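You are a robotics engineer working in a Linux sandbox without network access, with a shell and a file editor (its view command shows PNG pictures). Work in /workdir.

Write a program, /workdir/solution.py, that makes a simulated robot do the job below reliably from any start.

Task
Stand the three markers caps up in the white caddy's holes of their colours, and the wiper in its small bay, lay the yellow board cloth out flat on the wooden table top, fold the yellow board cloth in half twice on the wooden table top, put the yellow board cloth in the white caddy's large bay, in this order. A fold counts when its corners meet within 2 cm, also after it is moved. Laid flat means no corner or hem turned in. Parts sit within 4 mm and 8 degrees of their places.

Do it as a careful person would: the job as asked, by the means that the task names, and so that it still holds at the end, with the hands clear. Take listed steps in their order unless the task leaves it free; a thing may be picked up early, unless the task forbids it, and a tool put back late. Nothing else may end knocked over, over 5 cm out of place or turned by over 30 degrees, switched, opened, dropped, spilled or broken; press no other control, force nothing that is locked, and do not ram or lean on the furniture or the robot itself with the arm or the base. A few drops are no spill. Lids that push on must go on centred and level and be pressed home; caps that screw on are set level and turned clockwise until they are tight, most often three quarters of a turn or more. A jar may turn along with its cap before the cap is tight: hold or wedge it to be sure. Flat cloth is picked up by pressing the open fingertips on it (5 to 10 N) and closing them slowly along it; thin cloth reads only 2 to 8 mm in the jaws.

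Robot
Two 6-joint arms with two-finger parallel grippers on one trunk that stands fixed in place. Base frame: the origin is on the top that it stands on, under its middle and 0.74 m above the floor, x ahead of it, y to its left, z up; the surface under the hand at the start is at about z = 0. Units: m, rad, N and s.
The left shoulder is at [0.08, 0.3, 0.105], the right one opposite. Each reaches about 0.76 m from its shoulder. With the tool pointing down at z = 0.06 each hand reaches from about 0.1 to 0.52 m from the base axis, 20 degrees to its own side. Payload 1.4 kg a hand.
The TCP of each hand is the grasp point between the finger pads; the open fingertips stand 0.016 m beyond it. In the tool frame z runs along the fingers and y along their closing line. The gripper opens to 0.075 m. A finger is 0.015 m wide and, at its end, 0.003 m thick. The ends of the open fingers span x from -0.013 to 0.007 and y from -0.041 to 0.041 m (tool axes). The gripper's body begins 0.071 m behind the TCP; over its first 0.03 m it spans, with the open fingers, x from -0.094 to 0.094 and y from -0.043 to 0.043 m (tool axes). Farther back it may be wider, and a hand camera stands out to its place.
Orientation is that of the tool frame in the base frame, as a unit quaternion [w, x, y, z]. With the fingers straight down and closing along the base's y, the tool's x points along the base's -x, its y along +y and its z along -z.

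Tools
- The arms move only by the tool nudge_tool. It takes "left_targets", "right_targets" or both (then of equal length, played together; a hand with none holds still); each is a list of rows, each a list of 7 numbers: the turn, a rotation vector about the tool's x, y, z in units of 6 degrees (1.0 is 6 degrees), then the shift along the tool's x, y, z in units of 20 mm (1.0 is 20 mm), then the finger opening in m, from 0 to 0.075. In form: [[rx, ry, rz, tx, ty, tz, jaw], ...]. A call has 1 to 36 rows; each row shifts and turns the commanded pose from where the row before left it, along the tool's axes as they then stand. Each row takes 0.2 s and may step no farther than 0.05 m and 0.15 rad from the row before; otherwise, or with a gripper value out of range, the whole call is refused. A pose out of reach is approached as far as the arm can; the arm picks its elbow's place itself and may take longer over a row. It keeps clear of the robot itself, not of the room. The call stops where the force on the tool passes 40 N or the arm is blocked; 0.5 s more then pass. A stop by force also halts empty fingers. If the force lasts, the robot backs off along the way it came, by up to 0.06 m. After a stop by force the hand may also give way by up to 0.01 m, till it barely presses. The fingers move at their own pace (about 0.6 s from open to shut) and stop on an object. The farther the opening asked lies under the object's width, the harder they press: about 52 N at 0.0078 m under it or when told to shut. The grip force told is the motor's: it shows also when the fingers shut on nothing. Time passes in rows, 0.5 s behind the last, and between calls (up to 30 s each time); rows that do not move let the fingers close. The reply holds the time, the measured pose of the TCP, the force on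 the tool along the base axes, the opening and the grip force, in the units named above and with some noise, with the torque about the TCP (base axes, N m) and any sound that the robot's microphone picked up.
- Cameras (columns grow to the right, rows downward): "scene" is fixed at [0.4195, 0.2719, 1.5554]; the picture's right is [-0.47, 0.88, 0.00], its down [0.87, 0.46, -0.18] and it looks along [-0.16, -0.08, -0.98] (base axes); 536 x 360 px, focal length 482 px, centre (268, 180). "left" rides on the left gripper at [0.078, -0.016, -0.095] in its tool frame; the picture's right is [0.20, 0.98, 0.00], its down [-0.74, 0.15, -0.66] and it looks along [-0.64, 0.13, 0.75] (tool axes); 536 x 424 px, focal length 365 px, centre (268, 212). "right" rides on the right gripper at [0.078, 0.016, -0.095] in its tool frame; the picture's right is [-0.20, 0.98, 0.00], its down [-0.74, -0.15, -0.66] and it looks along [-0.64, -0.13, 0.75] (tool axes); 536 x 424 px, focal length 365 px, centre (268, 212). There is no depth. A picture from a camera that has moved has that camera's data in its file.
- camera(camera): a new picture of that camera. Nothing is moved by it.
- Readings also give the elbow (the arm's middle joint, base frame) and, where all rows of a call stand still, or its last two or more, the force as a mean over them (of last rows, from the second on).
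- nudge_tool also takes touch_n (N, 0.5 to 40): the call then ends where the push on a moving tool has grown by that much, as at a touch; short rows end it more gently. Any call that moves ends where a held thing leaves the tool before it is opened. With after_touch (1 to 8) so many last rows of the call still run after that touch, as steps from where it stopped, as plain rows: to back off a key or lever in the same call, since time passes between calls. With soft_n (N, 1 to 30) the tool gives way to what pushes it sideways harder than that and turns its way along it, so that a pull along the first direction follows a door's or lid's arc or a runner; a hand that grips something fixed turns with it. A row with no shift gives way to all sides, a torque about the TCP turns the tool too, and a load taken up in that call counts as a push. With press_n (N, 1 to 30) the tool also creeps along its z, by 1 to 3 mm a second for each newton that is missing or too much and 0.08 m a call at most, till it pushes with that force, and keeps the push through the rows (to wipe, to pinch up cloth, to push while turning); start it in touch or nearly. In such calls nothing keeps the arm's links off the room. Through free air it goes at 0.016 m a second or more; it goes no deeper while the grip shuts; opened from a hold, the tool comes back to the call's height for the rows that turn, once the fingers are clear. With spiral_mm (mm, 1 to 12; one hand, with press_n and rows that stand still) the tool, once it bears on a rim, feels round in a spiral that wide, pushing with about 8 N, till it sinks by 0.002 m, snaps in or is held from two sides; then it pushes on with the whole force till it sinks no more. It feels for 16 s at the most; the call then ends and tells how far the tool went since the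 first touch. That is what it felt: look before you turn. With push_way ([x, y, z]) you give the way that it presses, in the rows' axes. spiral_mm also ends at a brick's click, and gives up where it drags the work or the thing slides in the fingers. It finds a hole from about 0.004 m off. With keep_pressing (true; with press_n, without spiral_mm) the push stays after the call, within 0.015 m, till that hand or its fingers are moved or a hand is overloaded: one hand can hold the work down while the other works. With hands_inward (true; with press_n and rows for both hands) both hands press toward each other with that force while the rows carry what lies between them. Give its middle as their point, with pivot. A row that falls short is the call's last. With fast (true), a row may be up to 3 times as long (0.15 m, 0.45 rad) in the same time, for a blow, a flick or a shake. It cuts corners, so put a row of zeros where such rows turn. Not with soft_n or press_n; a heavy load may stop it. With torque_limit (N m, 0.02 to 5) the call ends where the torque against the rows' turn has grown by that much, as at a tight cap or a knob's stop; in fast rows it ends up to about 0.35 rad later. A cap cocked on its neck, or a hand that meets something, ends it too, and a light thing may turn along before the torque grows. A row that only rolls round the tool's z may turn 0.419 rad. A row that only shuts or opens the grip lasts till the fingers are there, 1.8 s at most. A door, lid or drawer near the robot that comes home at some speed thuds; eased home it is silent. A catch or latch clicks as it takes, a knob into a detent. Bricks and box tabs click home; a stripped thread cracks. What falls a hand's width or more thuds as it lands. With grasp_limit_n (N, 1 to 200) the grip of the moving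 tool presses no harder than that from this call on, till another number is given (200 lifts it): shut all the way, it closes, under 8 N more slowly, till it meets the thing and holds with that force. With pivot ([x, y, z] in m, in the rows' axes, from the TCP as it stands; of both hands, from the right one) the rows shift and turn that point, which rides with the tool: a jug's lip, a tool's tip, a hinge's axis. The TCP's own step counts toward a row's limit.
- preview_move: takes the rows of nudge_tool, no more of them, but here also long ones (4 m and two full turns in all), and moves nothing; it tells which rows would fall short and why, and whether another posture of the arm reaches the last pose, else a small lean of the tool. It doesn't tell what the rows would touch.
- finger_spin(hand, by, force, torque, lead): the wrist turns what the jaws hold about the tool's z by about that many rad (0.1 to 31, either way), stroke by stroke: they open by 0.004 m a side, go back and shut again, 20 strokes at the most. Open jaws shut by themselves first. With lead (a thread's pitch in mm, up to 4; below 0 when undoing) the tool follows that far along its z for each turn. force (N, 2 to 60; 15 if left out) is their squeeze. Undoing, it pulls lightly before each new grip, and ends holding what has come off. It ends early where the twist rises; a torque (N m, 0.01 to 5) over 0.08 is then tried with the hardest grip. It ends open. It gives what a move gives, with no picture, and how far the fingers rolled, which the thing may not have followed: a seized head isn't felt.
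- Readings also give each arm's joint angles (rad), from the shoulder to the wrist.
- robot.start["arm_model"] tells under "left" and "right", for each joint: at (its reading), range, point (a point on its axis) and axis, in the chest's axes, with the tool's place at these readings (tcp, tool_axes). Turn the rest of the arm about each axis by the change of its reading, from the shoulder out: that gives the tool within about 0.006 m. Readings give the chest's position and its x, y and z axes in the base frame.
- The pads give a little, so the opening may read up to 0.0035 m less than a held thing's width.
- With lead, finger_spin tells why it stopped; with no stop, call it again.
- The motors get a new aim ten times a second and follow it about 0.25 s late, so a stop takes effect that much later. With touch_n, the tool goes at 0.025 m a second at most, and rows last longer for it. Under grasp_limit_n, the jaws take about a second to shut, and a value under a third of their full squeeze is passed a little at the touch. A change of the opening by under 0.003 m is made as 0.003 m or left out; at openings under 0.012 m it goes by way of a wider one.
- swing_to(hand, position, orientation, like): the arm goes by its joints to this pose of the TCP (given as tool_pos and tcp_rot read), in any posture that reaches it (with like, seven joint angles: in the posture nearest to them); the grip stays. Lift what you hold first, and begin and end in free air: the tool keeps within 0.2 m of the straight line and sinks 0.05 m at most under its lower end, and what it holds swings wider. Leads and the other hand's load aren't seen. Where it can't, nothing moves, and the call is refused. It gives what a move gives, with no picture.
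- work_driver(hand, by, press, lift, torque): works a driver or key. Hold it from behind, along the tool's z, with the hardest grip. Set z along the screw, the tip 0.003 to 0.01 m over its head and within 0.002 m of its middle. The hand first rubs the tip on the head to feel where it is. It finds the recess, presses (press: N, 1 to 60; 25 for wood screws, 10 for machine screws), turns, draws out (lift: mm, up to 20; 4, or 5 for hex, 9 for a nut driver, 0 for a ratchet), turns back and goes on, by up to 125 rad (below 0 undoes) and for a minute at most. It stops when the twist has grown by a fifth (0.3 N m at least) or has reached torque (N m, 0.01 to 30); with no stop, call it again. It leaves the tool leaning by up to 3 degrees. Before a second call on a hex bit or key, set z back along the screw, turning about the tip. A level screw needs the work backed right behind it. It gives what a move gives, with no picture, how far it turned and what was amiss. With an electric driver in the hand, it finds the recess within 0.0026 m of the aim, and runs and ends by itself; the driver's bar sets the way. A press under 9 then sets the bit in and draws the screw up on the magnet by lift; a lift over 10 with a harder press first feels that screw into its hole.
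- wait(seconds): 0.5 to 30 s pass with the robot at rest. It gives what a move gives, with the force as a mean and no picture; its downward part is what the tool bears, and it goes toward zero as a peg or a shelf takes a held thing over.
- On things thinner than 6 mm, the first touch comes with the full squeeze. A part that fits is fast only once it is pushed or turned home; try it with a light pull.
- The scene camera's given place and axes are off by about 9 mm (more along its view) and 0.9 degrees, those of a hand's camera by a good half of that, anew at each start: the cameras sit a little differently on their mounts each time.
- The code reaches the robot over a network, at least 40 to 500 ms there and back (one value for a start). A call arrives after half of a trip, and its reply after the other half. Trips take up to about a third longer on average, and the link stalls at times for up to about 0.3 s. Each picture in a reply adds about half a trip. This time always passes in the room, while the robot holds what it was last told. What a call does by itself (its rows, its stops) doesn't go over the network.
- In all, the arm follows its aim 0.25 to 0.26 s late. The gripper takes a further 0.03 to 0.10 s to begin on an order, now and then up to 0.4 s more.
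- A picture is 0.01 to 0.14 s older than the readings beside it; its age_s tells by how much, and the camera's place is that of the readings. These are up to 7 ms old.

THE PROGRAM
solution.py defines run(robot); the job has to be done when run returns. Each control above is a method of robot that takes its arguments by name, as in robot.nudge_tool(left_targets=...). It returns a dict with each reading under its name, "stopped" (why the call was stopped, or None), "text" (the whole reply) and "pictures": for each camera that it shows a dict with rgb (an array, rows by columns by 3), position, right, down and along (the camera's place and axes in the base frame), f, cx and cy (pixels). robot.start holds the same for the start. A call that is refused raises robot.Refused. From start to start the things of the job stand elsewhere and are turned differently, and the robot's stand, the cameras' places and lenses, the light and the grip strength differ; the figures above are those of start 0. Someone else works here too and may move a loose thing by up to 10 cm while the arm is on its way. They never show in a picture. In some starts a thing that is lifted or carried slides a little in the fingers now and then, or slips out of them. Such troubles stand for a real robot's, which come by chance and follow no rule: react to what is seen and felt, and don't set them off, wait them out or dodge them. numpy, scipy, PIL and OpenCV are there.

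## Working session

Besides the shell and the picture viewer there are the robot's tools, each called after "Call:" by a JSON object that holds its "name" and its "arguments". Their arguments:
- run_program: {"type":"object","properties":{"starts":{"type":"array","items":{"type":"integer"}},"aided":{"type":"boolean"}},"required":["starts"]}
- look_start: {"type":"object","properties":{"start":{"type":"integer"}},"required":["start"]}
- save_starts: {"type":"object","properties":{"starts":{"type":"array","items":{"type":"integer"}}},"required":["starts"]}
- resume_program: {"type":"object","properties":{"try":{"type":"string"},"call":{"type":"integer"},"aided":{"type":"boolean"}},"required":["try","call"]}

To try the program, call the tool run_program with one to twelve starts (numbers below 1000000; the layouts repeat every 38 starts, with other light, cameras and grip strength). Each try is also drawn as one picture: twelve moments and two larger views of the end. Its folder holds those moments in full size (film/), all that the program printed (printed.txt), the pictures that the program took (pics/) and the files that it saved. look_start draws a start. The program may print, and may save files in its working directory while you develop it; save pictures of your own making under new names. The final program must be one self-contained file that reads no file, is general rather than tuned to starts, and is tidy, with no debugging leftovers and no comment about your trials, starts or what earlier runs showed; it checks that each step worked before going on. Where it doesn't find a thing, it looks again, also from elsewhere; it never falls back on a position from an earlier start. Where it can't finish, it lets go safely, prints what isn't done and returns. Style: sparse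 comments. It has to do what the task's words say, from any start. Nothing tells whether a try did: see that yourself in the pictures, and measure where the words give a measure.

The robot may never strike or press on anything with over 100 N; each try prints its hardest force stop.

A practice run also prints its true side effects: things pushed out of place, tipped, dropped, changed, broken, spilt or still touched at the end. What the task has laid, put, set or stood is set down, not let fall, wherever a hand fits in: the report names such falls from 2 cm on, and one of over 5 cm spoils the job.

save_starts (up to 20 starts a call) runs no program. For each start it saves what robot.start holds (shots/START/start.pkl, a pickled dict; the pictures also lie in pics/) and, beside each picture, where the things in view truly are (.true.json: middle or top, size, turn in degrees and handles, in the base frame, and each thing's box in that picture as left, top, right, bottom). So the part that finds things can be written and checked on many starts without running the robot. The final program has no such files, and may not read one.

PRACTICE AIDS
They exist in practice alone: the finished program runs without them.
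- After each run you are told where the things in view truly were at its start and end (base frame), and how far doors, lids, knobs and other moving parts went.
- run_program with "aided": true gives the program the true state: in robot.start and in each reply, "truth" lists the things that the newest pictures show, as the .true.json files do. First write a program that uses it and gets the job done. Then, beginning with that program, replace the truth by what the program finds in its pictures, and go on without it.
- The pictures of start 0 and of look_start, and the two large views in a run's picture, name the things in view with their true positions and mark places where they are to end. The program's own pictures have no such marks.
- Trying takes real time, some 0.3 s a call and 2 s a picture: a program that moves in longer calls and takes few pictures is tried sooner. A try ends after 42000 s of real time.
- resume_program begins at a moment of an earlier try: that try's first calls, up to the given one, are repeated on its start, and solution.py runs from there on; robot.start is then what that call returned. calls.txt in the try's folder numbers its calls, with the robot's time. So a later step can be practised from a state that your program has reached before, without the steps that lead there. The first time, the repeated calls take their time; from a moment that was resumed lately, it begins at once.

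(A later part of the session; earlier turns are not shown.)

Call:
{"name": "run_program", "arguments": {"starts": [142,143,144,145,146,147,148,149,150,151,152,153]}}

```text
start 142: the program ran to its end; ended at 5841 s after 3384 calls; force stops 0; side effects: none; picture: runs/088_start142/film.png
truly, at the start (base frame, m): red board marker middle [0.39, 0.39, 0.01], turned 97.0 degrees; green board marker middle [0.293, 0.292, 0.01], turned 89.0 degrees; blue board marker middle [0.382, 0.44, 0.01], turned 89.0 degrees; orange board wiper middle [0.42, 0.512, 0.015], turned 166.0 degrees; yellow board cloth middle [0.189, 0.436, 0.018], its own corners [[0.189, 0.353, 0.001], [0.083, 0.466, 0.002], [0.147, 0.486, 0.019], [0.291, 0.414, 0.001]], 29% lying open; wooden table top top [0.151, 0.035, 0.0], turned 90.0 degrees; white caddy's large bay top [0.36, 0.665, 0.005], turned 90.0 degrees; white caddy middle [0.303, 0.665, 0.025], turned 90.0 degrees; blue t-shirt middle [0.267, -0.162, 0.025], its own corners (two of the hem, then the upper outer ends) [[0.353, -0.161, 0.002], [0.269, -0.129, 0.014], [0.29, -0.261, 0.001], [0.283, -0.088, 0.001]], the middle of its top edge [0.201, -0.249, 0.003], 19% lying open; folded blue t-shirt middle [0.315, -0.532, 0.031], turned 91.0 degrees; folded blue t-shirt middle [0.307, -0.537, 0.01], turned 89.0 degrees
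truly, at the end (base frame, m): red board marker middle [0.173, 0.603, 0.072], turned 3.0 degrees; green board marker middle [0.172, 0.665, 0.072], turned 10.0 degrees; blue board marker middle [0.172, 0.723, 0.072], turned 3.0 degrees; orange board wiper middle [0.229, 0.663, 0.02], turned -89.0 degrees; yellow board cloth middle [0.351, 0.669, 0.01], its own corners [[0.405, 0.596, 0.006], [0.407, 0.598, 0.007], [0.413, 0.582, 0.009], [0.413, 0.586, 0.016]], 27% lying open; wooden table top top [0.151, 0.035, 0.0], turned 90.0 degrees; white caddy's large bay top [0.36, 0.665, 0.005], turned 90.0 degrees; blue t-shirt middle [0.267, -0.162, 0.025], its own corners (two of the hem, then the upper outer ends) [[0.353, -0.161, 0.002], [0.269, -0.129, 0.014], [0.29, -0.261, 0.001], [0.283, -0.088, 0.001]], the middle of its top edge [0.201, -0.249, 0.003], 19% lying open; white caddy middle [0.303, 0.664, 0.025], turned 90.0 degrees; folded blue t-shirt middle [0.315, -0.532, 0.031], turned 91.0 degrees; folded blue t-shirt middle [0.307, -0.537, 0.01], turned 89.0 degrees

start 143: the program ran to its end; ended at 1554 s after 978 calls; force stops 0; side effects: none; picture: runs/088_start143/film.png
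truly, at the start (base frame, m): red board marker middle [0.402, 0.377, 0.01], turned 89.0 degrees; green board marker middle [0.288, 0.24, 0.01], turned 92.0 degrees; blue board marker middle [0.38, 0.432, 0.01], turned 93.0 degrees; orange board wiper middle [0.422, 0.496, 0.015], turned 164.0 degrees; yellow board cloth middle [0.189, 0.436, 0.018], its own corners [[0.189, 0.353, 0.001], [0.083, 0.466, 0.002], [0.147, 0.486, 0.019], [0.291, 0.414, 0.001]], 29% lying open; wooden table top top [0.151, 0.035, 0.0], turned 90.0 degrees; white caddy's large bay top [0.36, 0.665, 0.005], turned 90.0 degrees; blue t-shirt middle [0.267, -0.162, 0.025], its own corners (two of the hem, then the upper outer ends) [[0.353, -0.161, 0.002], [0.269, -0.129, 0.014], [0.29, -0.261, 0.001], [0.283, -0.088, 0.001]], the middle of its top edge [0.201, -0.249, 0.003], 19% lying open; folded blue t-shirt middle [0.315, -0.532, 0.031], turned 91.0 degrees; folded blue t-shirt middle [0.307, -0.537, 0.01], turned 89.0 degrees; white caddy middle [0.303, 0.665, 0.025], turned 90.0 degrees
truly, at the end (base frame, m): red board marker middle [0.173, 0.607, 0.072], turned 3.0 degrees; green board marker middle [0.172, 0.665, 0.072], turned 3.0 degrees; blue board marker middle [0.171, 0.726, 0.072], turned 3.0 degrees; orange board wiper middle [0.23, 0.666, 0.02], turned -90.0 degrees; yellow board cloth middle [0.353, 0.668, 0.01], its own corners [[0.434, 0.604, 0.015], [0.427, 0.602, 0.006], [0.42, 0.6, 0.011], [0.421, 0.602, 0.008]], 27% lying open; wooden table top top [0.151, 0.035, 0.0], turned 90.0 degrees; white caddy's large bay top [0.36, 0.665, 0.005], turned 90.0 degrees; blue t-shirt middle [0.267, -0.162, 0.025], its own corners (two of the hem, then the upper outer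 ends) [[0.353, -0.161, 0.002], [0.269, -0.129, 0.014], [0.29, -0.261, 0.001], [0.283, -0.088, 0.001]], the middle of its top edge [0.201, -0.249, 0.003], 19% lying open; white caddy middle [0.304, 0.665, 0.025], turned 90.0 degrees; folded blue t-shirt middle [0.315, -0.532, 0.031], turned 91.0 degrees; folded blue t-shirt middle [0.307, -0.537, 0.01], turned 89.0 degrees

start 144: the program ran to its end; ended at 9209 s after 6075 calls; force stops 0; side effects: none; picture: runs/088_start144/film.png
truly, at the start (base frame, m): red board marker middle [0.405, 0.385, 0.01], turned 86.0 degrees; green board marker middle [0.374, 0.261, 0.01], turned 97.0 degrees; blue board marker middle [0.396, 0.436, 0.01], turned 91.0 degrees; orange board wiper middle [0.418, 0.504, 0.015], turned -172.0 degrees; yellow board cloth middle [0.189, 0.436, 0.018], its own corners [[0.189, 0.353, 0.001], [0.083, 0.466, 0.002], [0.147, 0.486, 0.019], [0.291, 0.414, 0.001]], 29% lying open; wooden table top top [0.151, 0.035, 0.0], turned 90.0 degrees; white caddy's large bay top [0.36, 0.665, 0.005], turned 90.0 degrees; blue t-shirt middle [0.267, -0.162, 0.025], its own corners (two of the hem, then the upper outer ends) [[0.353, -0.161, 0.002], [0.269, -0.129, 0.014], [0.29, -0.261, 0.001], [0.283, -0.088, 0.001]], the middle of its top edge [0.201, -0.249, 0.003], 19% lying open; folded blue t-shirt middle [0.315, -0.532, 0.031], turned 91.0 degrees; folded blue t-shirt middle [0.307, -0.537, 0.01], turned 89.0 degrees; white caddy middle [0.303, 0.665, 0.025], turned 90.0 degrees
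truly, at the end (base frame, m): red board marker middle [0.171, 0.605, 0.072], turned -1.0 degrees; green board marker middle [0.17, 0.664, 0.072], turned -1.0 degrees; blue board marker middle [0.17, 0.724, 0.072], turned -1.0 degrees; orange board wiper middle [0.231, 0.666, 0.02], turned -90.0 degrees; yellow board cloth middle [0.364, 0.67, 0.009], its own corners [[0.428, 0.592, 0.012], [0.427, 0.599, 0.018], [0.426, 0.594, 0.006], [0.424, 0.593, 0.01]], 26% lying open; wooden table top top [0.151, 0.035, 0.0], turned 90.0 degrees; white caddy's large bay top [0.36, 0.665, 0.005], turned 90.0 degrees; blue t-shirt middle [0.267, -0.162, 0.025], its own corners (two of the hem, then the upper outer ends) [[0.353, -0.161, 0.002], [0.269, -0.129, 0.014], [0.29, -0.261, 0.001], [0.283, -0.088, 0.001]], the middle of its top edge [0.201, -0.249, 0.003], 19% lying open; white caddy middle [0.303, 0.665, 0.025], turned 90.0 degrees; folded blue t-shirt middle [0.315, -0.532, 0.031], turned 91.0 degrees; folded blue t-shirt middle [0.307, -0.537, 0.01], turned 89.0 degrees

start 145: the program ran to its end; ended at 4039 s after 2571 calls; force stops 0; side effects: none; picture: runs/088_start145/film.png
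truly, at the start (base frame, m): red board marker middle [0.383, 0.383, 0.01], turned 93.0 degrees; green board marker middle [0.272, 0.309, 0.01], turned 82.0 degrees; blue board marker middle [0.383, 0.433, 0.01], turned 93.0 degrees; orange board wiper middle [0.39, 0.499, 0.015], turned 164.0 degrees; yellow board cloth middle [0.189, 0.436, 0.018], its own corners [[0.189, 0.353, 0.001], [0.083, 0.466, 0.002], [0.147, 0.486, 0.019], [0.291, 0.414, 0.001]], 29% lying open; wooden table top top [0.151, 0.035, 0.0], turned 90.0 degrees; white caddy's large bay top [0.36, 0.665, 0.005], turned 90.0 degrees; blue t-shirt middle [0.267, -0.162, 0.025], its own corners (two of the hem, then the upper outer ends) [[0.353, -0.161, 0.002], [0.269, -0.129, 0.014], [0.29, -0.261, 0.001], [0.283, -0.088, 0.001]], the middle of its top edge [0.201, -0.249, 0.003], 19% lying open; folded blue t-shirt middle [0.315, -0.532, 0.031], turned 91.0 degrees; folded blue t-shirt middle [0.307, -0.537, 0.01], turned 89.0 degrees; white caddy middle [0.303, 0.665, 0.025], turned 90.0 degrees
truly, at the end (base frame, m): red board marker middle [0.173, 0.605, 0.072], turned 2.0 degrees; green board marker middle [0.173, 0.665, 0.072], turned 4.0 degrees; blue board marker middle [0.173, 0.726, 0.072], turned 2.0 degrees; orange board wiper middle [0.231, 0.665, 0.02], turned -90.0 degrees; yellow board cloth middle [0.355, 0.673, 0.01], its own corners [[0.415, 0.603, 0.007], [0.425, 0.596, 0.006], [0.428, 0.597, 0.019], [0.417, 0.604, 0.006]], 27% lying open; wooden table top top [0.151, 0.035, 0.0], turned 90.0 degrees; white caddy's large bay top [0.361, 0.665, 0.005], turned 90.0 degrees; blue t-shirt middle [0.267, -0.162, 0.025], its own corners (two of the hem, then the upper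 outer ends) [[0.353, -0.161, 0.002], [0.269, -0.129, 0.014], [0.29, -0.261, 0.001], [0.283, -0.088, 0.001]], the middle of its top edge [0.201, -0.249, 0.003], 19% lying open; white caddy middle [0.304, 0.665, 0.025], turned 90.0 degrees; folded blue t-shirt middle [0.315, -0.532, 0.031], turned 91.0 degrees; folded blue t-shirt middle [0.307, -0.537, 0.01], turned 89.0 degrees

start 146: the program ran to its end; ended at 2915 s after 1655 calls; force stops 0; side effects: none; picture: runs/088_start146/film.png
truly, at the start (base frame, m): red board marker middle [0.402, 0.378, 0.01], turned 94.0 degrees; green board marker middle [0.385, 0.295, 0.01], turned 122.0 degrees; blue board marker middle [0.387, 0.448, 0.01], turned 93.0 degrees; orange board wiper middle [0.333, 0.518, 0.015], turned -168.0 degrees; yellow board cloth middle [0.189, 0.436, 0.018], its own corners [[0.189, 0.353, 0.001], [0.083, 0.466, 0.002], [0.147, 0.486, 0.019], [0.291, 0.414, 0.001]], 29% lying open; wooden table top top [0.151, 0.035, 0.0], turned 90.0 degrees; white caddy's large bay top [0.36, 0.665, 0.005], turned 90.0 degrees; white caddy middle [0.303, 0.665, 0.025], turned 90.0 degrees; blue t-shirt middle [0.267, -0.162, 0.025], its own corners (two of the hem, then the upper outer ends) [[0.353, -0.161, 0.002], [0.269, -0.129, 0.014], [0.29, -0.261, 0.001], [0.283, -0.088, 0.001]], the middle of its top edge [0.201, -0.249, 0.003], 19% lying open; folded blue t-shirt middle [0.315, -0.532, 0.031], turned 91.0 degrees; folded blue t-shirt middle [0.307, -0.537, 0.01], turned 89.0 degrees
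truly, at the end (base frame, m): red board marker middle [0.174, 0.607, 0.072], turned 3.0 degrees; green board marker middle [0.174, 0.667, 0.072], turned 4.0 degrees; blue board marker middle [0.174, 0.727, 0.072], turned 3.0 degrees; orange board wiper middle [0.231, 0.664, 0.02], turned -90.0 degrees; yellow board cloth middle [0.365, 0.667, 0.009], its own corners [[0.427, 0.593, 0.006], [0.427, 0.591, 0.009], [0.43, 0.588, 0.011], [0.432, 0.592, 0.018]], 26% lying open; wooden table top top [0.151, 0.035, 0.0], turned 90.0 degrees; white caddy's large bay top [0.361, 0.665, 0.005], turned 90.0 degrees; blue t-shirt middle [0.267, -0.162, 0.025], its own corners (two of the hem, then the upper outer ends) [[0.353, -0.161, 0.002], [0.269, -0.129, 0.014], [0.29, -0.261, 0.001], [0.283, -0.088, 0.001]], the middle of its top edge [0.201, -0.249, 0.003], 19% lying open; white caddy middle [0.305, 0.665, 0.025], turned 90.0 degrees; folded blue t-shirt middle [0.315, -0.532, 0.031], turned 91.0 degrees; folded blue t-shirt middle [0.307, -0.537, 0.01], turned 89.0 degrees

start 147: the program ran to its end; ended at 753 s after 461 calls; force stops 0; side effects: none; picture: runs/088_start147/film.png
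truly, at the start (base frame, m): red board marker middle [0.413, 0.382, 0.01], turned 93.0 degrees; green board marker middle [0.276, 0.275, 0.01], turned 113.0 degrees; blue board marker middle [0.383, 0.433, 0.01], turned 93.0 degrees; orange board wiper middle [0.406, 0.498, 0.015], turned 161.0 degrees; yellow board cloth middle [0.189, 0.436, 0.018], its own corners [[0.189, 0.353, 0.001], [0.083, 0.466, 0.002], [0.147, 0.486, 0.019], [0.291, 0.414, 0.001]], 29% lying open; wooden table top top [0.151, 0.035, 0.0], turned 90.0 degrees; white caddy's large bay top [0.36, 0.665, 0.005], turned 90.0 degrees; blue t-shirt middle [0.267, -0.162, 0.025], its own corners (two of the hem, then the upper outer ends) [[0.353, -0.161, 0.002], [0.269, -0.129, 0.014], [0.29, -0.261, 0.001], [0.283, -0.088, 0.001]], the middle of its top edge [0.201, -0.249, 0.003], 19% lying open; folded blue t-shirt middle [0.315, -0.532, 0.031], turned 91.0 degrees; folded blue t-shirt middle [0.307, -0.537, 0.01], turned 89.0 degrees; white caddy middle [0.303, 0.665, 0.025], turned 90.0 degrees
truly, at the end (base frame, m): red board marker middle [0.173, 0.607, 0.072], turned 3.0 degrees; green board marker middle [0.173, 0.666, 0.072], turned 0.0 degrees; blue board marker middle [0.173, 0.725, 0.072], turned -1.0 degrees; orange board wiper middle [0.232, 0.665, 0.02], turned -90.0 degrees; yellow board cloth middle [0.356, 0.668, 0.009], its own corners [[0.43, 0.604, 0.006], [0.424, 0.599, 0.015], [0.425, 0.6, 0.011], [0.426, 0.598, 0.007]], 27% lying open; wooden table top top [0.151, 0.035, 0.0], turned 90.0 degrees; white caddy's large bay top [0.361, 0.665, 0.005], turned 90.0 degrees; blue t-shirt middle [0.267, -0.162, 0.025], its own corners (two of the hem, then the upper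 outer ends) [[0.353, -0.161, 0.002], [0.269, -0.129, 0.014], [0.29, -0.261, 0.001], [0.283, -0.088, 0.001]], the middle of its top edge [0.201, -0.249, 0.003], 19% lying open; white caddy middle [0.304, 0.665, 0.025], turned 90.0 degrees; folded blue t-shirt middle [0.315, -0.532, 0.031], turned 91.0 degrees; folded blue t-shirt middle [0.307, -0.537, 0.01], turned 89.0 degrees

start 148: the program ran to its end; ended at 2207 s after 1267 calls; force stops 0; side effects: none; picture: runs/088_start148/film.png
truly, at the start (base frame, m): red board marker middle [0.36, 0.276, 0.01], turned 79.0 degrees; green board marker middle [0.377, 0.372, 0.01], turned 78.0 degrees; blue board marker middle [0.41, 0.437, 0.01], turned 94.0 degrees; orange board wiper middle [0.394, 0.516, 0.015], turned -171.0 degrees; yellow board cloth middle [0.189, 0.436, 0.018], its own corners [[0.189, 0.353, 0.001], [0.083, 0.466, 0.002], [0.147, 0.486, 0.019], [0.291, 0.414, 0.001]], 29% lying open; wooden table top top [0.151, 0.035, 0.0], turned 90.0 degrees; white caddy's large bay top [0.36, 0.665, 0.005], turned 90.0 degrees; blue t-shirt middle [0.267, -0.162, 0.025], its own corners (two of the hem, then the upper outer ends) [[0.353, -0.161, 0.002], [0.269, -0.129, 0.014], [0.29, -0.261, 0.001], [0.283, -0.088, 0.001]], the middle of its top edge [0.201, -0.249, 0.003], 19% lying open; folded blue t-shirt middle [0.315, -0.532, 0.031], turned 91.0 degrees; folded blue t-shirt middle [0.307, -0.537, 0.01], turned 89.0 degrees; white caddy middle [0.303, 0.665, 0.025], turned 90.0 degrees
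truly, at the end (base frame, m): red board marker middle [0.174, 0.604, 0.072], turned 4.0 degrees; green board marker middle [0.174, 0.664, 0.072], turned 4.0 degrees; blue board marker middle [0.173, 0.727, 0.072], turned 3.0 degrees; orange board wiper middle [0.232, 0.667, 0.02], turned -90.0 degrees; yellow board cloth middle [0.355, 0.67, 0.009], its own corners [[0.423, 0.595, 0.01], [0.423, 0.6, 0.008], [0.428, 0.602, 0.006], [0.42, 0.598, 0.013]], 27% lying open; wooden table top top [0.151, 0.035, 0.0], turned 90.0 degrees; white caddy's large bay top [0.361, 0.665, 0.005], turned 90.0 degrees; blue t-shirt middle [0.267, -0.162, 0.025], its own corners (two of the hem, then the upper outer ends) [[0.353, -0.161, 0.002], [0.269, -0.129, 0.014], [0.29, -0.261, 0.001], [0.283, -0.088, 0.001]], the middle of its top edge [0.201, -0.249, 0.003], 19% lying open; white caddy middle [0.304, 0.665, 0.025], turned 90.0 degrees; folded blue t-shirt middle [0.315, -0.532, 0.031], turned 91.0 degrees; folded blue t-shirt middle [0.307, -0.537, 0.01], turned 89.0 degrees

start 149: the program ran to its end; ended at 9863 s after 6527 calls; force stops 0; side effects: none; picture: runs/088_start149/film.png
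truly, at the start (base frame, m): red board marker middle [0.378, 0.392, 0.01], turned 90.0 degrees; green board marker middle [0.293, 0.279, 0.01], turned 85.0 degrees; blue board marker middle [0.28, 0.336, 0.01], turned 86.0 degrees; orange board wiper middle [0.335, 0.504, 0.015], turned 178.0 degrees; yellow board cloth middle [0.189, 0.436, 0.018], its own corners [[0.189, 0.353, 0.001], [0.083, 0.466, 0.002], [0.147, 0.486, 0.019], [0.291, 0.414, 0.001]], 29% lying open; wooden table top top [0.151, 0.035, 0.0], turned 90.0 degrees; white caddy's large bay top [0.36, 0.665, 0.005], turned 90.0 degrees; blue t-shirt middle [0.267, -0.162, 0.025], its own corners (two of the hem, then the upper outer ends) [[0.353, -0.161, 0.002], [0.269, -0.129, 0.014], [0.29, -0.261, 0.001], [0.283, -0.088, 0.001]], the middle of its top edge [0.201, -0.249, 0.003], 19% lying open; folded blue t-shirt middle [0.315, -0.532, 0.031], turned 91.0 degrees; folded blue t-shirt middle [0.307, -0.537, 0.01], turned 89.0 degrees; white caddy middle [0.303, 0.665, 0.025], turned 90.0 degrees
truly, at the end (base frame, m): red board marker middle [0.174, 0.606, 0.072], turned -1.0 degrees; green board marker middle [0.174, 0.663, 0.072], turned -2.0 degrees; blue board marker middle [0.173, 0.724, 0.072], turned 2.0 degrees; orange board wiper middle [0.23, 0.664, 0.02], turned -90.0 degrees; yellow board cloth middle [0.317, 0.15, 0.003], its own corners [[0.212, 0.011, 0.001], [0.43, 0.003, 0.019], [0.453, 0.262, 0.014], [0.211, 0.272, 0.02]], 83% lying open; wooden table top top [0.151, 0.035, 0.0], turned 90.0 degrees; white caddy's large bay top [0.361, 0.665, 0.005], turned 90.0 degrees; blue t-shirt middle [0.272, -0.15, 0.023], its own corners (two of the hem, then the upper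 outer ends) [[0.357, -0.159, 0.002], [0.277, -0.121, 0.016], [0.288, -0.256, 0.001], [0.29, -0.078, 0.001]], the middle of its top edge [0.194, -0.232, 0.003], 20% lying open; white caddy middle [0.305, 0.665, 0.025], turned 90.0 degrees; folded blue t-shirt middle [0.315, -0.532, 0.031], turned 91.0 degrees; folded blue t-shirt middle [0.307, -0.537, 0.01], turned 89.0 degrees
Stopped: the cloth could not be folded and put away. Not done: spreading, folding and stowing the cloth.

start 150: the program ran to its end; ended at 790 s after 435 calls; force stops 0; side effects: none; picture: runs/088_start150/film.png
truly, at the start (base frame, m): red board marker middle [0.378, 0.388, 0.01], turned 93.0 degrees; green board marker middle [0.357, 0.267, 0.01], turned 130.0 degrees; blue board marker middle [0.381, 0.442, 0.01], turned 101.0 degrees; orange board wiper middle [0.39, 0.51, 0.015], turned -171.0 degrees; yellow board cloth middle [0.189, 0.436, 0.018], its own corners [[0.189, 0.353, 0.001], [0.083, 0.466, 0.002], [0.147, 0.486, 0.019], [0.291, 0.414, 0.001]], 29% lying open; wooden table top top [0.151, 0.035, 0.0], turned 90.0 degrees; white caddy's large bay top [0.36, 0.665, 0.005], turned 90.0 degrees; white caddy middle [0.303, 0.665, 0.025], turned 90.0 degrees; blue t-shirt middle [0.267, -0.162, 0.025], its own corners (two of the hem, then the upper outer ends) [[0.353, -0.161, 0.002], [0.269, -0.129, 0.014], [0.29, -0.261, 0.001], [0.283, -0.088, 0.001]], the middle of its top edge [0.201, -0.249, 0.003], 19% lying open; folded blue t-shirt middle [0.315, -0.532, 0.031], turned 91.0 degrees; folded blue t-shirt middle [0.307, -0.537, 0.01], turned 89.0 degrees
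truly, at the end (base frame, m): red board marker middle [0.173, 0.606, 0.072], turned 4.0 degrees; green board marker middle [0.173, 0.664, 0.072], turned 3.0 degrees; blue board marker middle [0.173, 0.723, 0.072], turned 3.0 degrees; orange board wiper middle [0.23, 0.665, 0.02], turned -90.0 degrees; yellow board cloth middle [0.356, 0.66, 0.009], its own corners [[0.421, 0.589, 0.006], [0.422, 0.588, 0.008], [0.422, 0.584, 0.009], [0.424, 0.586, 0.012]], 26% lying open; wooden table top top [0.151, 0.035, 0.0], turned 90.0 degrees; white caddy's large bay top [0.36, 0.665, 0.005], turned 90.0 degrees; blue t-shirt middle [0.267, -0.162, 0.025], its own corners (two of the hem, then the upper outer ends) [[0.353, -0.161, 0.002], [0.269, -0.129, 0.014], [0.29, -0.261, 0.001], [0.283, -0.088, 0.001]], the middle of its top edge [0.201, -0.249, 0.003], 19% lying open; white caddy middle [0.304, 0.665, 0.025], turned 90.0 degrees; folded blue t-shirt middle [0.315, -0.532, 0.031], turned 91.0 degrees; folded blue t-shirt middle [0.307, -0.537, 0.01], turned 89.0 degrees

start 151: the program ran to its end; ended at 2920 s after 1926 calls; force stops 0; side effects: none; picture: runs/088_start151/film.png
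truly, at the start (base frame, m): red board marker middle [0.412, 0.387, 0.01], turned 87.0 degrees; green board marker middle [0.342, 0.31, 0.01], turned 66.0 degrees; blue board marker middle [0.383, 0.433, 0.01], turned 93.0 degrees; orange board wiper middle [0.352, 0.502, 0.015], turned -164.0 degrees; yellow board cloth middle [0.189, 0.436, 0.018], its own corners [[0.189, 0.353, 0.001], [0.083, 0.466, 0.002], [0.147, 0.486, 0.019], [0.291, 0.414, 0.001]], 29% lying open; wooden table top top [0.151, 0.035, 0.0], turned 90.0 degrees; white caddy's large bay top [0.36, 0.665, 0.005], turned 90.0 degrees; blue t-shirt middle [0.267, -0.162, 0.025], its own corners (two of the hem, then the upper outer ends) [[0.353, -0.161, 0.002], [0.269, -0.129, 0.014], [0.29, -0.261, 0.001], [0.283, -0.088, 0.001]], the middle of its top edge [0.201, -0.249, 0.003], 19% lying open; folded blue t-shirt middle [0.315, -0.532, 0.031], turned 91.0 degrees; folded blue t-shirt middle [0.307, -0.537, 0.01], turned 89.0 degrees; white caddy middle [0.303, 0.665, 0.025], turned 90.0 degrees
truly, at the end (base frame, m): red board marker middle [0.173, 0.603, 0.072], turned 3.0 degrees; green board marker middle [0.173, 0.663, 0.072], turned 3.0 degrees; blue board marker middle [0.173, 0.723, 0.072], turned 3.0 degrees; orange board wiper middle [0.231, 0.664, 0.02], turned -90.0 degrees; yellow board cloth middle [0.355, 0.667, 0.01], its own corners [[0.43, 0.596, 0.017], [0.418, 0.601, 0.006], [0.42, 0.602, 0.007], [0.426, 0.592, 0.011]], 27% lying open; wooden table top top [0.151, 0.035, 0.0], turned 90.0 degrees; white caddy's large bay top [0.36, 0.665, 0.005], turned 90.0 degrees; blue t-shirt middle [0.267, -0.162, 0.025], its own corners (two of the hem, then the upper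 outer ends) [[0.353, -0.161, 0.002], [0.269, -0.129, 0.014], [0.29, -0.261, 0.001], [0.283, -0.088, 0.001]], the middle of its top edge [0.201, -0.249, 0.003], 19% lying open; white caddy middle [0.304, 0.665, 0.025], turned 90.0 degrees; folded blue t-shirt middle [0.315, -0.532, 0.031], turned 91.0 degrees; folded blue t-shirt middle [0.307, -0.537, 0.01], turned 89.0 degrees

start 152: the program ran to its end; ended at 11257 s after 6793 calls; force stops 0; side effects: none; picture: runs/088_start152/film.png
truly, at the start (base frame, m): red board marker middle [0.282, 0.277, 0.01], turned 80.0 degrees; green board marker middle [0.368, 0.357, 0.01], turned 111.0 degrees; blue board marker middle [0.403, 0.426, 0.01], turned 84.0 degrees; orange board wiper middle [0.375, 0.5, 0.015], turned 173.0 degrees; yellow board cloth middle [0.189, 0.436, 0.018], its own corners [[0.189, 0.353, 0.001], [0.083, 0.466, 0.002], [0.147, 0.486, 0.019], [0.291, 0.414, 0.001]], 29% lying open; wooden table top top [0.151, 0.035, 0.0], turned 90.0 degrees; white caddy's large bay top [0.36, 0.665, 0.005], turned 90.0 degrees; blue t-shirt middle [0.267, -0.162, 0.025], its own corners (two of the hem, then the upper outer ends) [[0.353, -0.161, 0.002], [0.269, -0.129, 0.014], [0.29, -0.261, 0.001], [0.283, -0.088, 0.001]], the middle of its top edge [0.201, -0.249, 0.003], 19% lying open; folded blue t-shirt middle [0.315, -0.532, 0.031], turned 91.0 degrees; folded blue t-shirt middle [0.307, -0.537, 0.01], turned 89.0 degrees; white caddy middle [0.303, 0.665, 0.025], turned 90.0 degrees
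truly, at the end (base frame, m): red board marker middle [0.174, 0.606, 0.072], turned 5.0 degrees; green board marker middle [0.173, 0.665, 0.072], turned -1.0 degrees; blue board marker middle [0.174, 0.724, 0.072], turned 3.0 degrees; orange board wiper middle [0.232, 0.667, 0.02], turned -90.0 degrees; yellow board cloth middle [0.336, 0.135, 0.003], its own corners [[0.478, 0.004, 0.014], [0.465, 0.283, 0.013], [0.182, 0.266, 0.002], [0.199, -0.01, 0.009]], 95% lying open; wooden table top top [0.151, 0.035, 0.0], turned 90.0 degrees; white caddy's large bay top [0.361, 0.665, 0.005], turned 90.0 degrees; blue t-shirt middle [0.277, -0.133, 0.023], its own corners (two of the hem, then the upper outer ends) [[0.362, -0.145, 0.002], [0.283, -0.103, 0.015], [0.288, -0.24, 0.001], [0.296, -0.064, 0.001]], the middle of its top edge [0.197, -0.214, 0.003], 19% lying open; white caddy middle [0.304, 0.665, 0.025], turned 90.0 degrees; folded blue t-shirt middle [0.315, -0.532, 0.031], turned 91.0 degrees; folded blue t-shirt middle [0.307, -0.537, 0.01], turned 89.0 degrees
Stopped: the cloth could not be folded and put away. Not done: spreading, folding and stowing the cloth.

start 153: the program ran to its end; ended at 2169 s after 1298 calls; force stops 0; side effects: none; picture: runs/088_start153/film.png
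truly, at the start (base frame, m): red board marker middle [0.383, 0.388, 0.01], turned 88.0 degrees; green board marker middle [0.388, 0.323, 0.01], turned 108.0 degrees; blue board marker middle [0.411, 0.447, 0.01], turned 89.0 degrees; orange board wiper middle [0.356, 0.516, 0.015], turned 166.0 degrees; yellow board cloth middle [0.189, 0.436, 0.018], its own corners [[0.189, 0.353, 0.001], [0.083, 0.466, 0.002], [0.147, 0.486, 0.019], [0.291, 0.414, 0.001]], 29% lying open; wooden table top top [0.151, 0.035, 0.0], turned 90.0 degrees; white caddy's large bay top [0.36, 0.665, 0.005], turned 90.0 degrees; white caddy middle [0.303, 0.665, 0.025], turned 90.0 degrees; blue t-shirt middle [0.267, -0.162, 0.025], its own corners (two of the hem, then the upper outer ends) [[0.353, -0.161, 0.002], [0.269, -0.129, 0.014], [0.29, -0.261, 0.001], [0.283, -0.088, 0.001]], the middle of its top edge [0.201, -0.249, 0.003], 19% lying open; folded blue t-shirt middle [0.315, -0.532, 0.031], turned 91.0 degrees; folded blue t-shirt middle [0.307, -0.537, 0.01], turned 89.0 degrees
truly, at the end (base frame, m): red board marker middle [0.173, 0.606, 0.072], turned 5.0 degrees; green board marker middle [0.173, 0.666, 0.072], turned 3.0 degrees; blue board marker middle [0.173, 0.727, 0.072], turned 3.0 degrees; orange board wiper middle [0.231, 0.666, 0.02], turned -90.0 degrees; yellow board cloth middle [0.347, 0.655, 0.012], its own corners [[0.428, 0.584, 0.01], [0.428, 0.588, 0.006], [0.418, 0.606, 0.007], [0.42, 0.608, 0.006]], 26% lying open; wooden table top top [0.151, 0.035, 0.0], turned 90.0 degrees; white caddy's large bay top [0.361, 0.665, 0.005], turned 90.0 degrees; blue t-shirt middle [0.267, -0.162, 0.025], its own corners (two of the hem, then the upper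 outer ends) [[0.353, -0.161, 0.002], [0.269, -0.129, 0.014], [0.29, -0.261, 0.001], [0.283, -0.088, 0.001]], the middle of its top edge [0.201, -0.249, 0.003], 19% lying open; white caddy middle [0.304, 0.665, 0.025], turned 90.0 degrees; folded blue t-shirt middle [0.315, -0.532, 0.031], turned 91.0 degrees; folded blue t-shirt middle [0.307, -0.537, 0.01], turned 89.0 degrees
```

```bash
cd /workdir; cp solution.py dev/solution_088.py; cp -r dev/src dev/src_088; python3 - <<'EOF'
import numpy as np, itertools
C={142:[[0.405, 0.596, 0.006], [0.407, 0.598, 0.007], [0.413, 0.582, 0.009], [0.413, 0.586, 0.016]],
143:[[0.434, 0.604, 0.015], [0.427, 0.602, 0.006], [0.42, 0.6, 0.011], [0.421, 0.602, 0.008]],
144:[[0.428, 0.592, 0.012], [0.427, 0.599, 0.018], [0.426, 0.594, 0.006], [0.424, 0.593, 0.01]],
145:[[0.415, 0.603, 0.007], [0.425, 0.596, 0.006], [0.428, 0.597, 0.019], [0.417, 0.604, 0.006]],
146:[[0.427, 0.593, 0.006], [0.427, 0.591, 0.009], [0.43, 0.588, 0.011], [0.432, 0.592, 0.018]],
147:[[0.43, 0.604, 0.006], [0.424, 0.599, 0.015], [0.425, 0.6, 0.011], [0.426, 0.598, 0.007]],
148:[[0.423, 0.595, 0.01], [0.423, 0.6, 0.008], [0.428, 0.602, 0.006], [0.42, 0.598, 0.013]],
150:[[0.421, 0.589, 0.006], [0.422, 0.588, 0.008], [0.422, 0.584, 0.009], [0.424, 0.586, 0.012]],
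151:[[0.43, 0.596, 0.017], [0.418, 0.601, 0.006], [0.42, 0.602, 0.007], [0.426, 0.592, 0.011]],
153:[[0.428, 0.584, 0.01], [0.428, 0.588, 0.006], [0.418, 0.606, 0.007], [0.42, 0.608, 0.006]]}
for k,c in C.items():
    c=np.array(c); print(k, round(max(np.linalg.norm(a-b) for a,b in itertools.combinations(c,2))*1000,1))
EOF
ls runs/088_start149 | head; ls runs/088_start149/pics | wc -l; ls runs/088_start149/pics | head -5; head -20 runs/088_start149/calls.txt | cut -c1-300; du -sh runs/088*; df -h /workdir | tail -1
```

```text
142 17.2
143 15.1
144 13.0
145 18.7
146 13.0
147 11.9
148 11.4
150 7.3
151 17.0
153 25.6
calls.txt
film
film.png
pics
printed.txt
solution.py
4022
000_left.json
000_left.png
000_right.json
000_right.png
000_scene.json
1 1.6 s nudge_tool
2 3.4 s nudge_tool
3 3.5 s camera
4 3.6 s camera
5 7.0 s nudge_tool
6 7.1 s camera
7 10.1 s nudge_tool
8 10.2 s camera
9 12.8 s nudge_tool
10 12.9 s camera
11 17.2 s nudge_tool
12 17.3 s camera
13 20.2 s nudge_tool
14 20.3 s camera
15 23.5 s nudge_tool
16 23.6 s camera
17 26.5 s nudge_tool
18 26.6 s camera
19 30.9 s nudge_tool
20 31.0 s camera
261M	runs/088_start142
97M	runs/088_start143
519M	runs/088_start144
222M	runs/088_start145
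168M	runs/088_start146
45M	runs/088_start147
127M	runs/088_start148
645M	runs/088_start149
46M	runs/088_start150
178M	runs/088_start151
611M	runs/088_start152
113M	runs/088_start153
/dev/vda        252G   16G   66G  19% /
```

View /workdir/runs/088_start149/film.png

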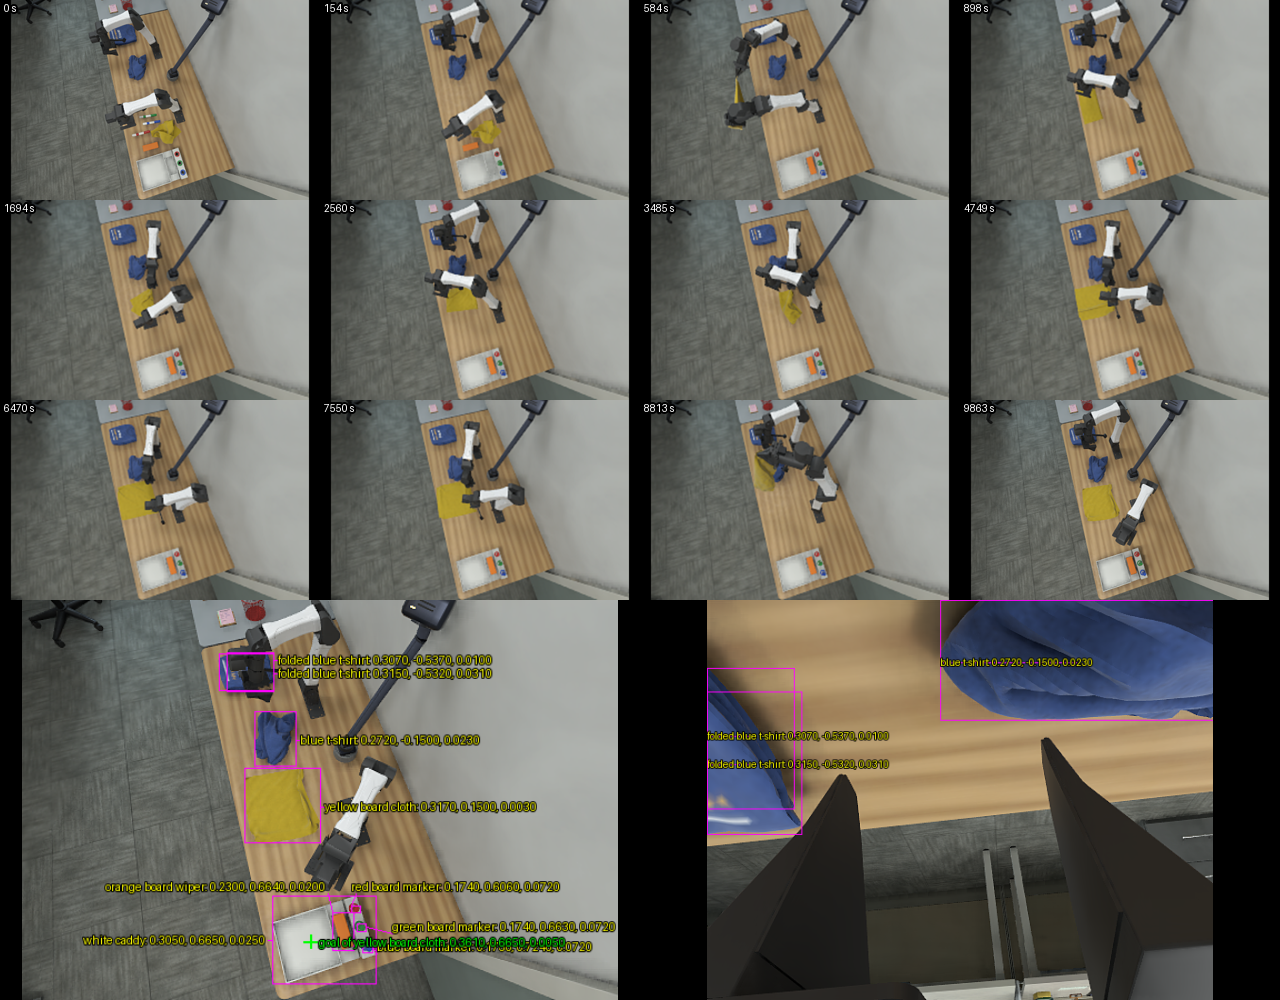

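```bash
cd /workdir && cat runs/088_start149/pics/500_left.json 2>/dev/null || ls runs/088_start149/pics | sed -n 1000,1010p; ls runs/088_start149/pics | sort -n | tail -4; grep -c camera runs/088_start149/calls.txt; nproc; cat dev/tops.py | head -40
```

```text
2464_right.png
2466_right.json
2466_right.png
2468_right.json
2468_right.png
2470_right.json
2470_right.png
2479_left.json
2479_left.png
2481_left.json
2481_left.png
6608_left.json
6608_left.png
6610_left.json
6610_left.png
2008
2
# tops.py run scale [first last]: top views of each "measured"/"tip" moment, true corners marked
import sys,re,glob; sys.path.insert(0,'dev'); from show import *; import show
def moments(run):
    ns=[]; out=[]
    for l in open(f'runs/{run}/log.txt'):
        m=re.match(r'(\d+) camera (left|right)',l)
        if m: ns.append(int(m[1]))
        if l.startswith('==') or 'sight' in l or 'TRUTH closed' in l: ns=[]
        m=re.match(r'\s*TRUTH (measured|tip) (.*)',l)
        if m and ns: out.append((m[1],ns,eval(m[2]))); ns=[]
    return out
def picture(run,kind,ns,t,scale,box=(0.12,0.54,-0.08,0.36)):
    im,o=top(run,ns,box,scale)
    for k,c in enumerate(t[0] if t else []):
        p=(int((box[3]-c[1]/1000)/TABLE.step*scale),int((box[1]-c[0]/1000)/TABLE.step*scale)); cv2.circle(im,p,3,(255,0,255),1); cv2.putText(im,'%d z%d'%(k,c[2]),(p[0]+4,p[1]),0,0.35,(255,255,255),1)
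    cv2.putText(im,f'{run[:3]}s{run.split("start")[1]} {kind} {ns[0]}-{ns[-1]} {t and t[1]}',(2,12),0,0.42,(255,255,255),1); return im
if __name__=='__main__':
    scale=float(sys.argv[1]); ims=[]
    import functools; show.load=functools.lru_cache(1)(show.load)
    for a in sys.argv[2:]:
        r,*rng=a.split(':'); run=sorted(glob.glob(f'runs/{r}*'))[0][5:]; lo,hi=map(int,rng[0].split('-')) if rng else (0,9999)
        ims+=[picture(run,k,ns,t,scale) for k,ns,t in moments(run) if lo<=ns[-1]<=hi and (len(rng)<2 or k[0]==rng[1])]
    tile(ims,width=2000)
```

```bash
cd /workdir && cat runs/088_start149/pics/2464_right.json; echo; sed -n 2455,2482p runs/088_start149/calls.txt; tail -3 runs/088_start149/calls.txt; sed -n 1,60p dev/show.py
```

```text
{"position": [0.2524, -0.1141, 0.331], "right": [-0.8528, 0.4914, 0.1766], "down": [-0.0669, -0.4383, 0.8963], "along": [0.5179, 0.7526, 0.4066], "f": 365.1, "cx": 268.0, "cy": 212.0, "age_s": 0.054}
2455 3853.2 s nudge_tool
2456 3855.2 s nudge_tool
2457 3855.2 s camera
2458 3855.4 s camera
2459 3858.7 s nudge_tool
2460 3858.7 s camera
2461 3858.9 s camera
2462 3860.5 s nudge_tool
2463 3860.6 s camera
2464 3862.2 s nudge_tool
2465 3862.3 s camera
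2466 3865.0 s nudge_tool
2467 3865.1 s camera
2468 3867.7 s nudge_tool
2469 3867.8 s camera
2470 3867.9 s camera
2471 3869.4 s nudge_tool
2472 3870.4 s nudge_tool
2473 3872.0 s nudge_tool
2474 3873.2 s nudge_tool
2475 3876.8 s nudge_tool
2476 3878.6 s nudge_tool
2477 3882.5 s nudge_tool
2478 3883.5 s nudge_tool
2479 3884.5 s nudge_tool
2480 3885.7 s nudge_tool
2481 3887.9 s nudge_tool
2482 3888.0 s camera
6525 9859.3 s nudge_tool
6526 9860.5 s nudge_tool
6527 9863.3 s nudge_tool
# usage: show.py run scale n1 n2 ...   (call numbers of pictures; overlays the last fit of each model)
import sys,pickle; sys.path.insert(0,'dev'); import lib; from lib import *; from ov import tile
def load(run): return {v['n']:v for v in pickle.load(open(f'runs/{run}/views.pkl','rb'))}
def mkview(run,v,arms={}):
    if v['side'] is None: return View(v['picture'],None,v['cast'])
    A=Arm(v['side'],pickle.load(open(f'runs/{run}/start.pkl','rb'))); A.read(v['reply']); A.offsets=np.r_[v['offsets'],0,0,0][:9]; A.mount=v['mount']
    return View(v['picture'],A,v['cast'])
def draw(v,scale,fits=None):
    rgb=v['picture']['rgb']; g=min(2.0,200/np.percentile(rgb,98))
    im=cv2.resize(np.clip(rgb*g,0,255).astype(np.uint8),None,fx=scale,fy=scale,interpolation=cv2.INTER_CUBIC if scale>1 else cv2.INTER_AREA)
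    for name,cp,pose,share in {f[0]:f for f in (v['fits'] if fits is None else fits)}.values():
        cam=Camera(cp,v['picture'])
        for p in cam.project(apply(pose,getattr(lib,name)(apply(inverse(pose),cam.position))[0])):
            cv2.circle(im,tuple(np.round((p+0.5)*scale-0.5).astype(int).tolist()),1,(255,0,255),-1)
    cv2.putText(im,str(v['n']),(4,16),0,0.5,(255,255,255),1); return im
if __name__=='__main__':
    V=load(sys.argv[1]); tile([draw(V[int(n)],float(sys.argv[2])) for n in sys.argv[3:]],width=1620)
def top(run, ns, box=(0.05,0.55,-0.1,0.55), scale=2, z=0.002):
    V=load(run); vs=[mkview(run,V[n]) for n in ns]; o=Outline(vs,z); tot=0; W=1e-9
    for v in vs:
        e=v.camera.position; w=(TABLE.draw(v,v.clear,z)>0.99)/((TABLE.x-e[0])**2+(TABLE.y-e[1])**2+e[2]**2)**4
        tot=tot+w[...,None]*TABLE.draw(v,v.picture['rgb'],z); W=W+w
    im=cv2.resize(np.clip(tot/W[...,None]*1.2,0,255).astype(np.uint8),None,fx=scale,fy=scale)
    for p,s in zip(TABLE.to_cells(o.points),o.seen): cv2.circle(im,tuple(np.round((p+.5)*scale-.5).astype(int).tolist()),0,(0,255,0) if s else (255,0,0),-1)
    a,b=(TABLE.to_cells([[box[0],box[2]],[box[1],box[3]]])*scale).astype(int)
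    return np.ascontiguousarray(im[a[1]:b[1],a[0]:b[0]].transpose(1,0,2)[::-1,::-1]),o
```

Call:
{"name": "save_starts", "arguments": {"starts": [142,143,144,145,146,147,148,149,150,151,152,153]}}

```text
shots/142: start.pkl, pics/000_scene.true.json, pics/000_right.true.json, pics/000_left.true.json
shots/143: start.pkl, pics/000_scene.true.json, pics/000_right.true.json, pics/000_left.true.json
shots/144: start.pkl, pics/000_scene.true.json, pics/000_right.true.json, pics/000_left.true.json
shots/145: start.pkl, pics/000_scene.true.json, pics/000_right.true.json, pics/000_left.true.json
shots/146: start.pkl, pics/000_scene.true.json, pics/000_right.true.json, pics/000_left.true.json
shots/147: start.pkl, pics/000_scene.true.json, pics/000_right.true.json, pics/000_left.true.json
shots/148: start.pkl, pics/000_scene.true.json, pics/000_right.true.json, pics/000_left.true.json
shots/149: start.pkl, pics/000_scene.true.json, pics/000_right.true.json, pics/000_left.true.json
shots/150: start.pkl, pics/000_scene.true.json, pics/000_right.true.json, pics/000_left.true.json
shots/151: start.pkl, pics/000_scene.true.json, pics/000_right.true.json, pics/000_left.true.json
shots/152: start.pkl, pics/000_scene.true.json, pics/000_right.true.json, pics/000_left.true.json
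shots/153: start.pkl, pics/000_scene.true.json, pics/000_right.true.json, pics/000_left.true.json
```

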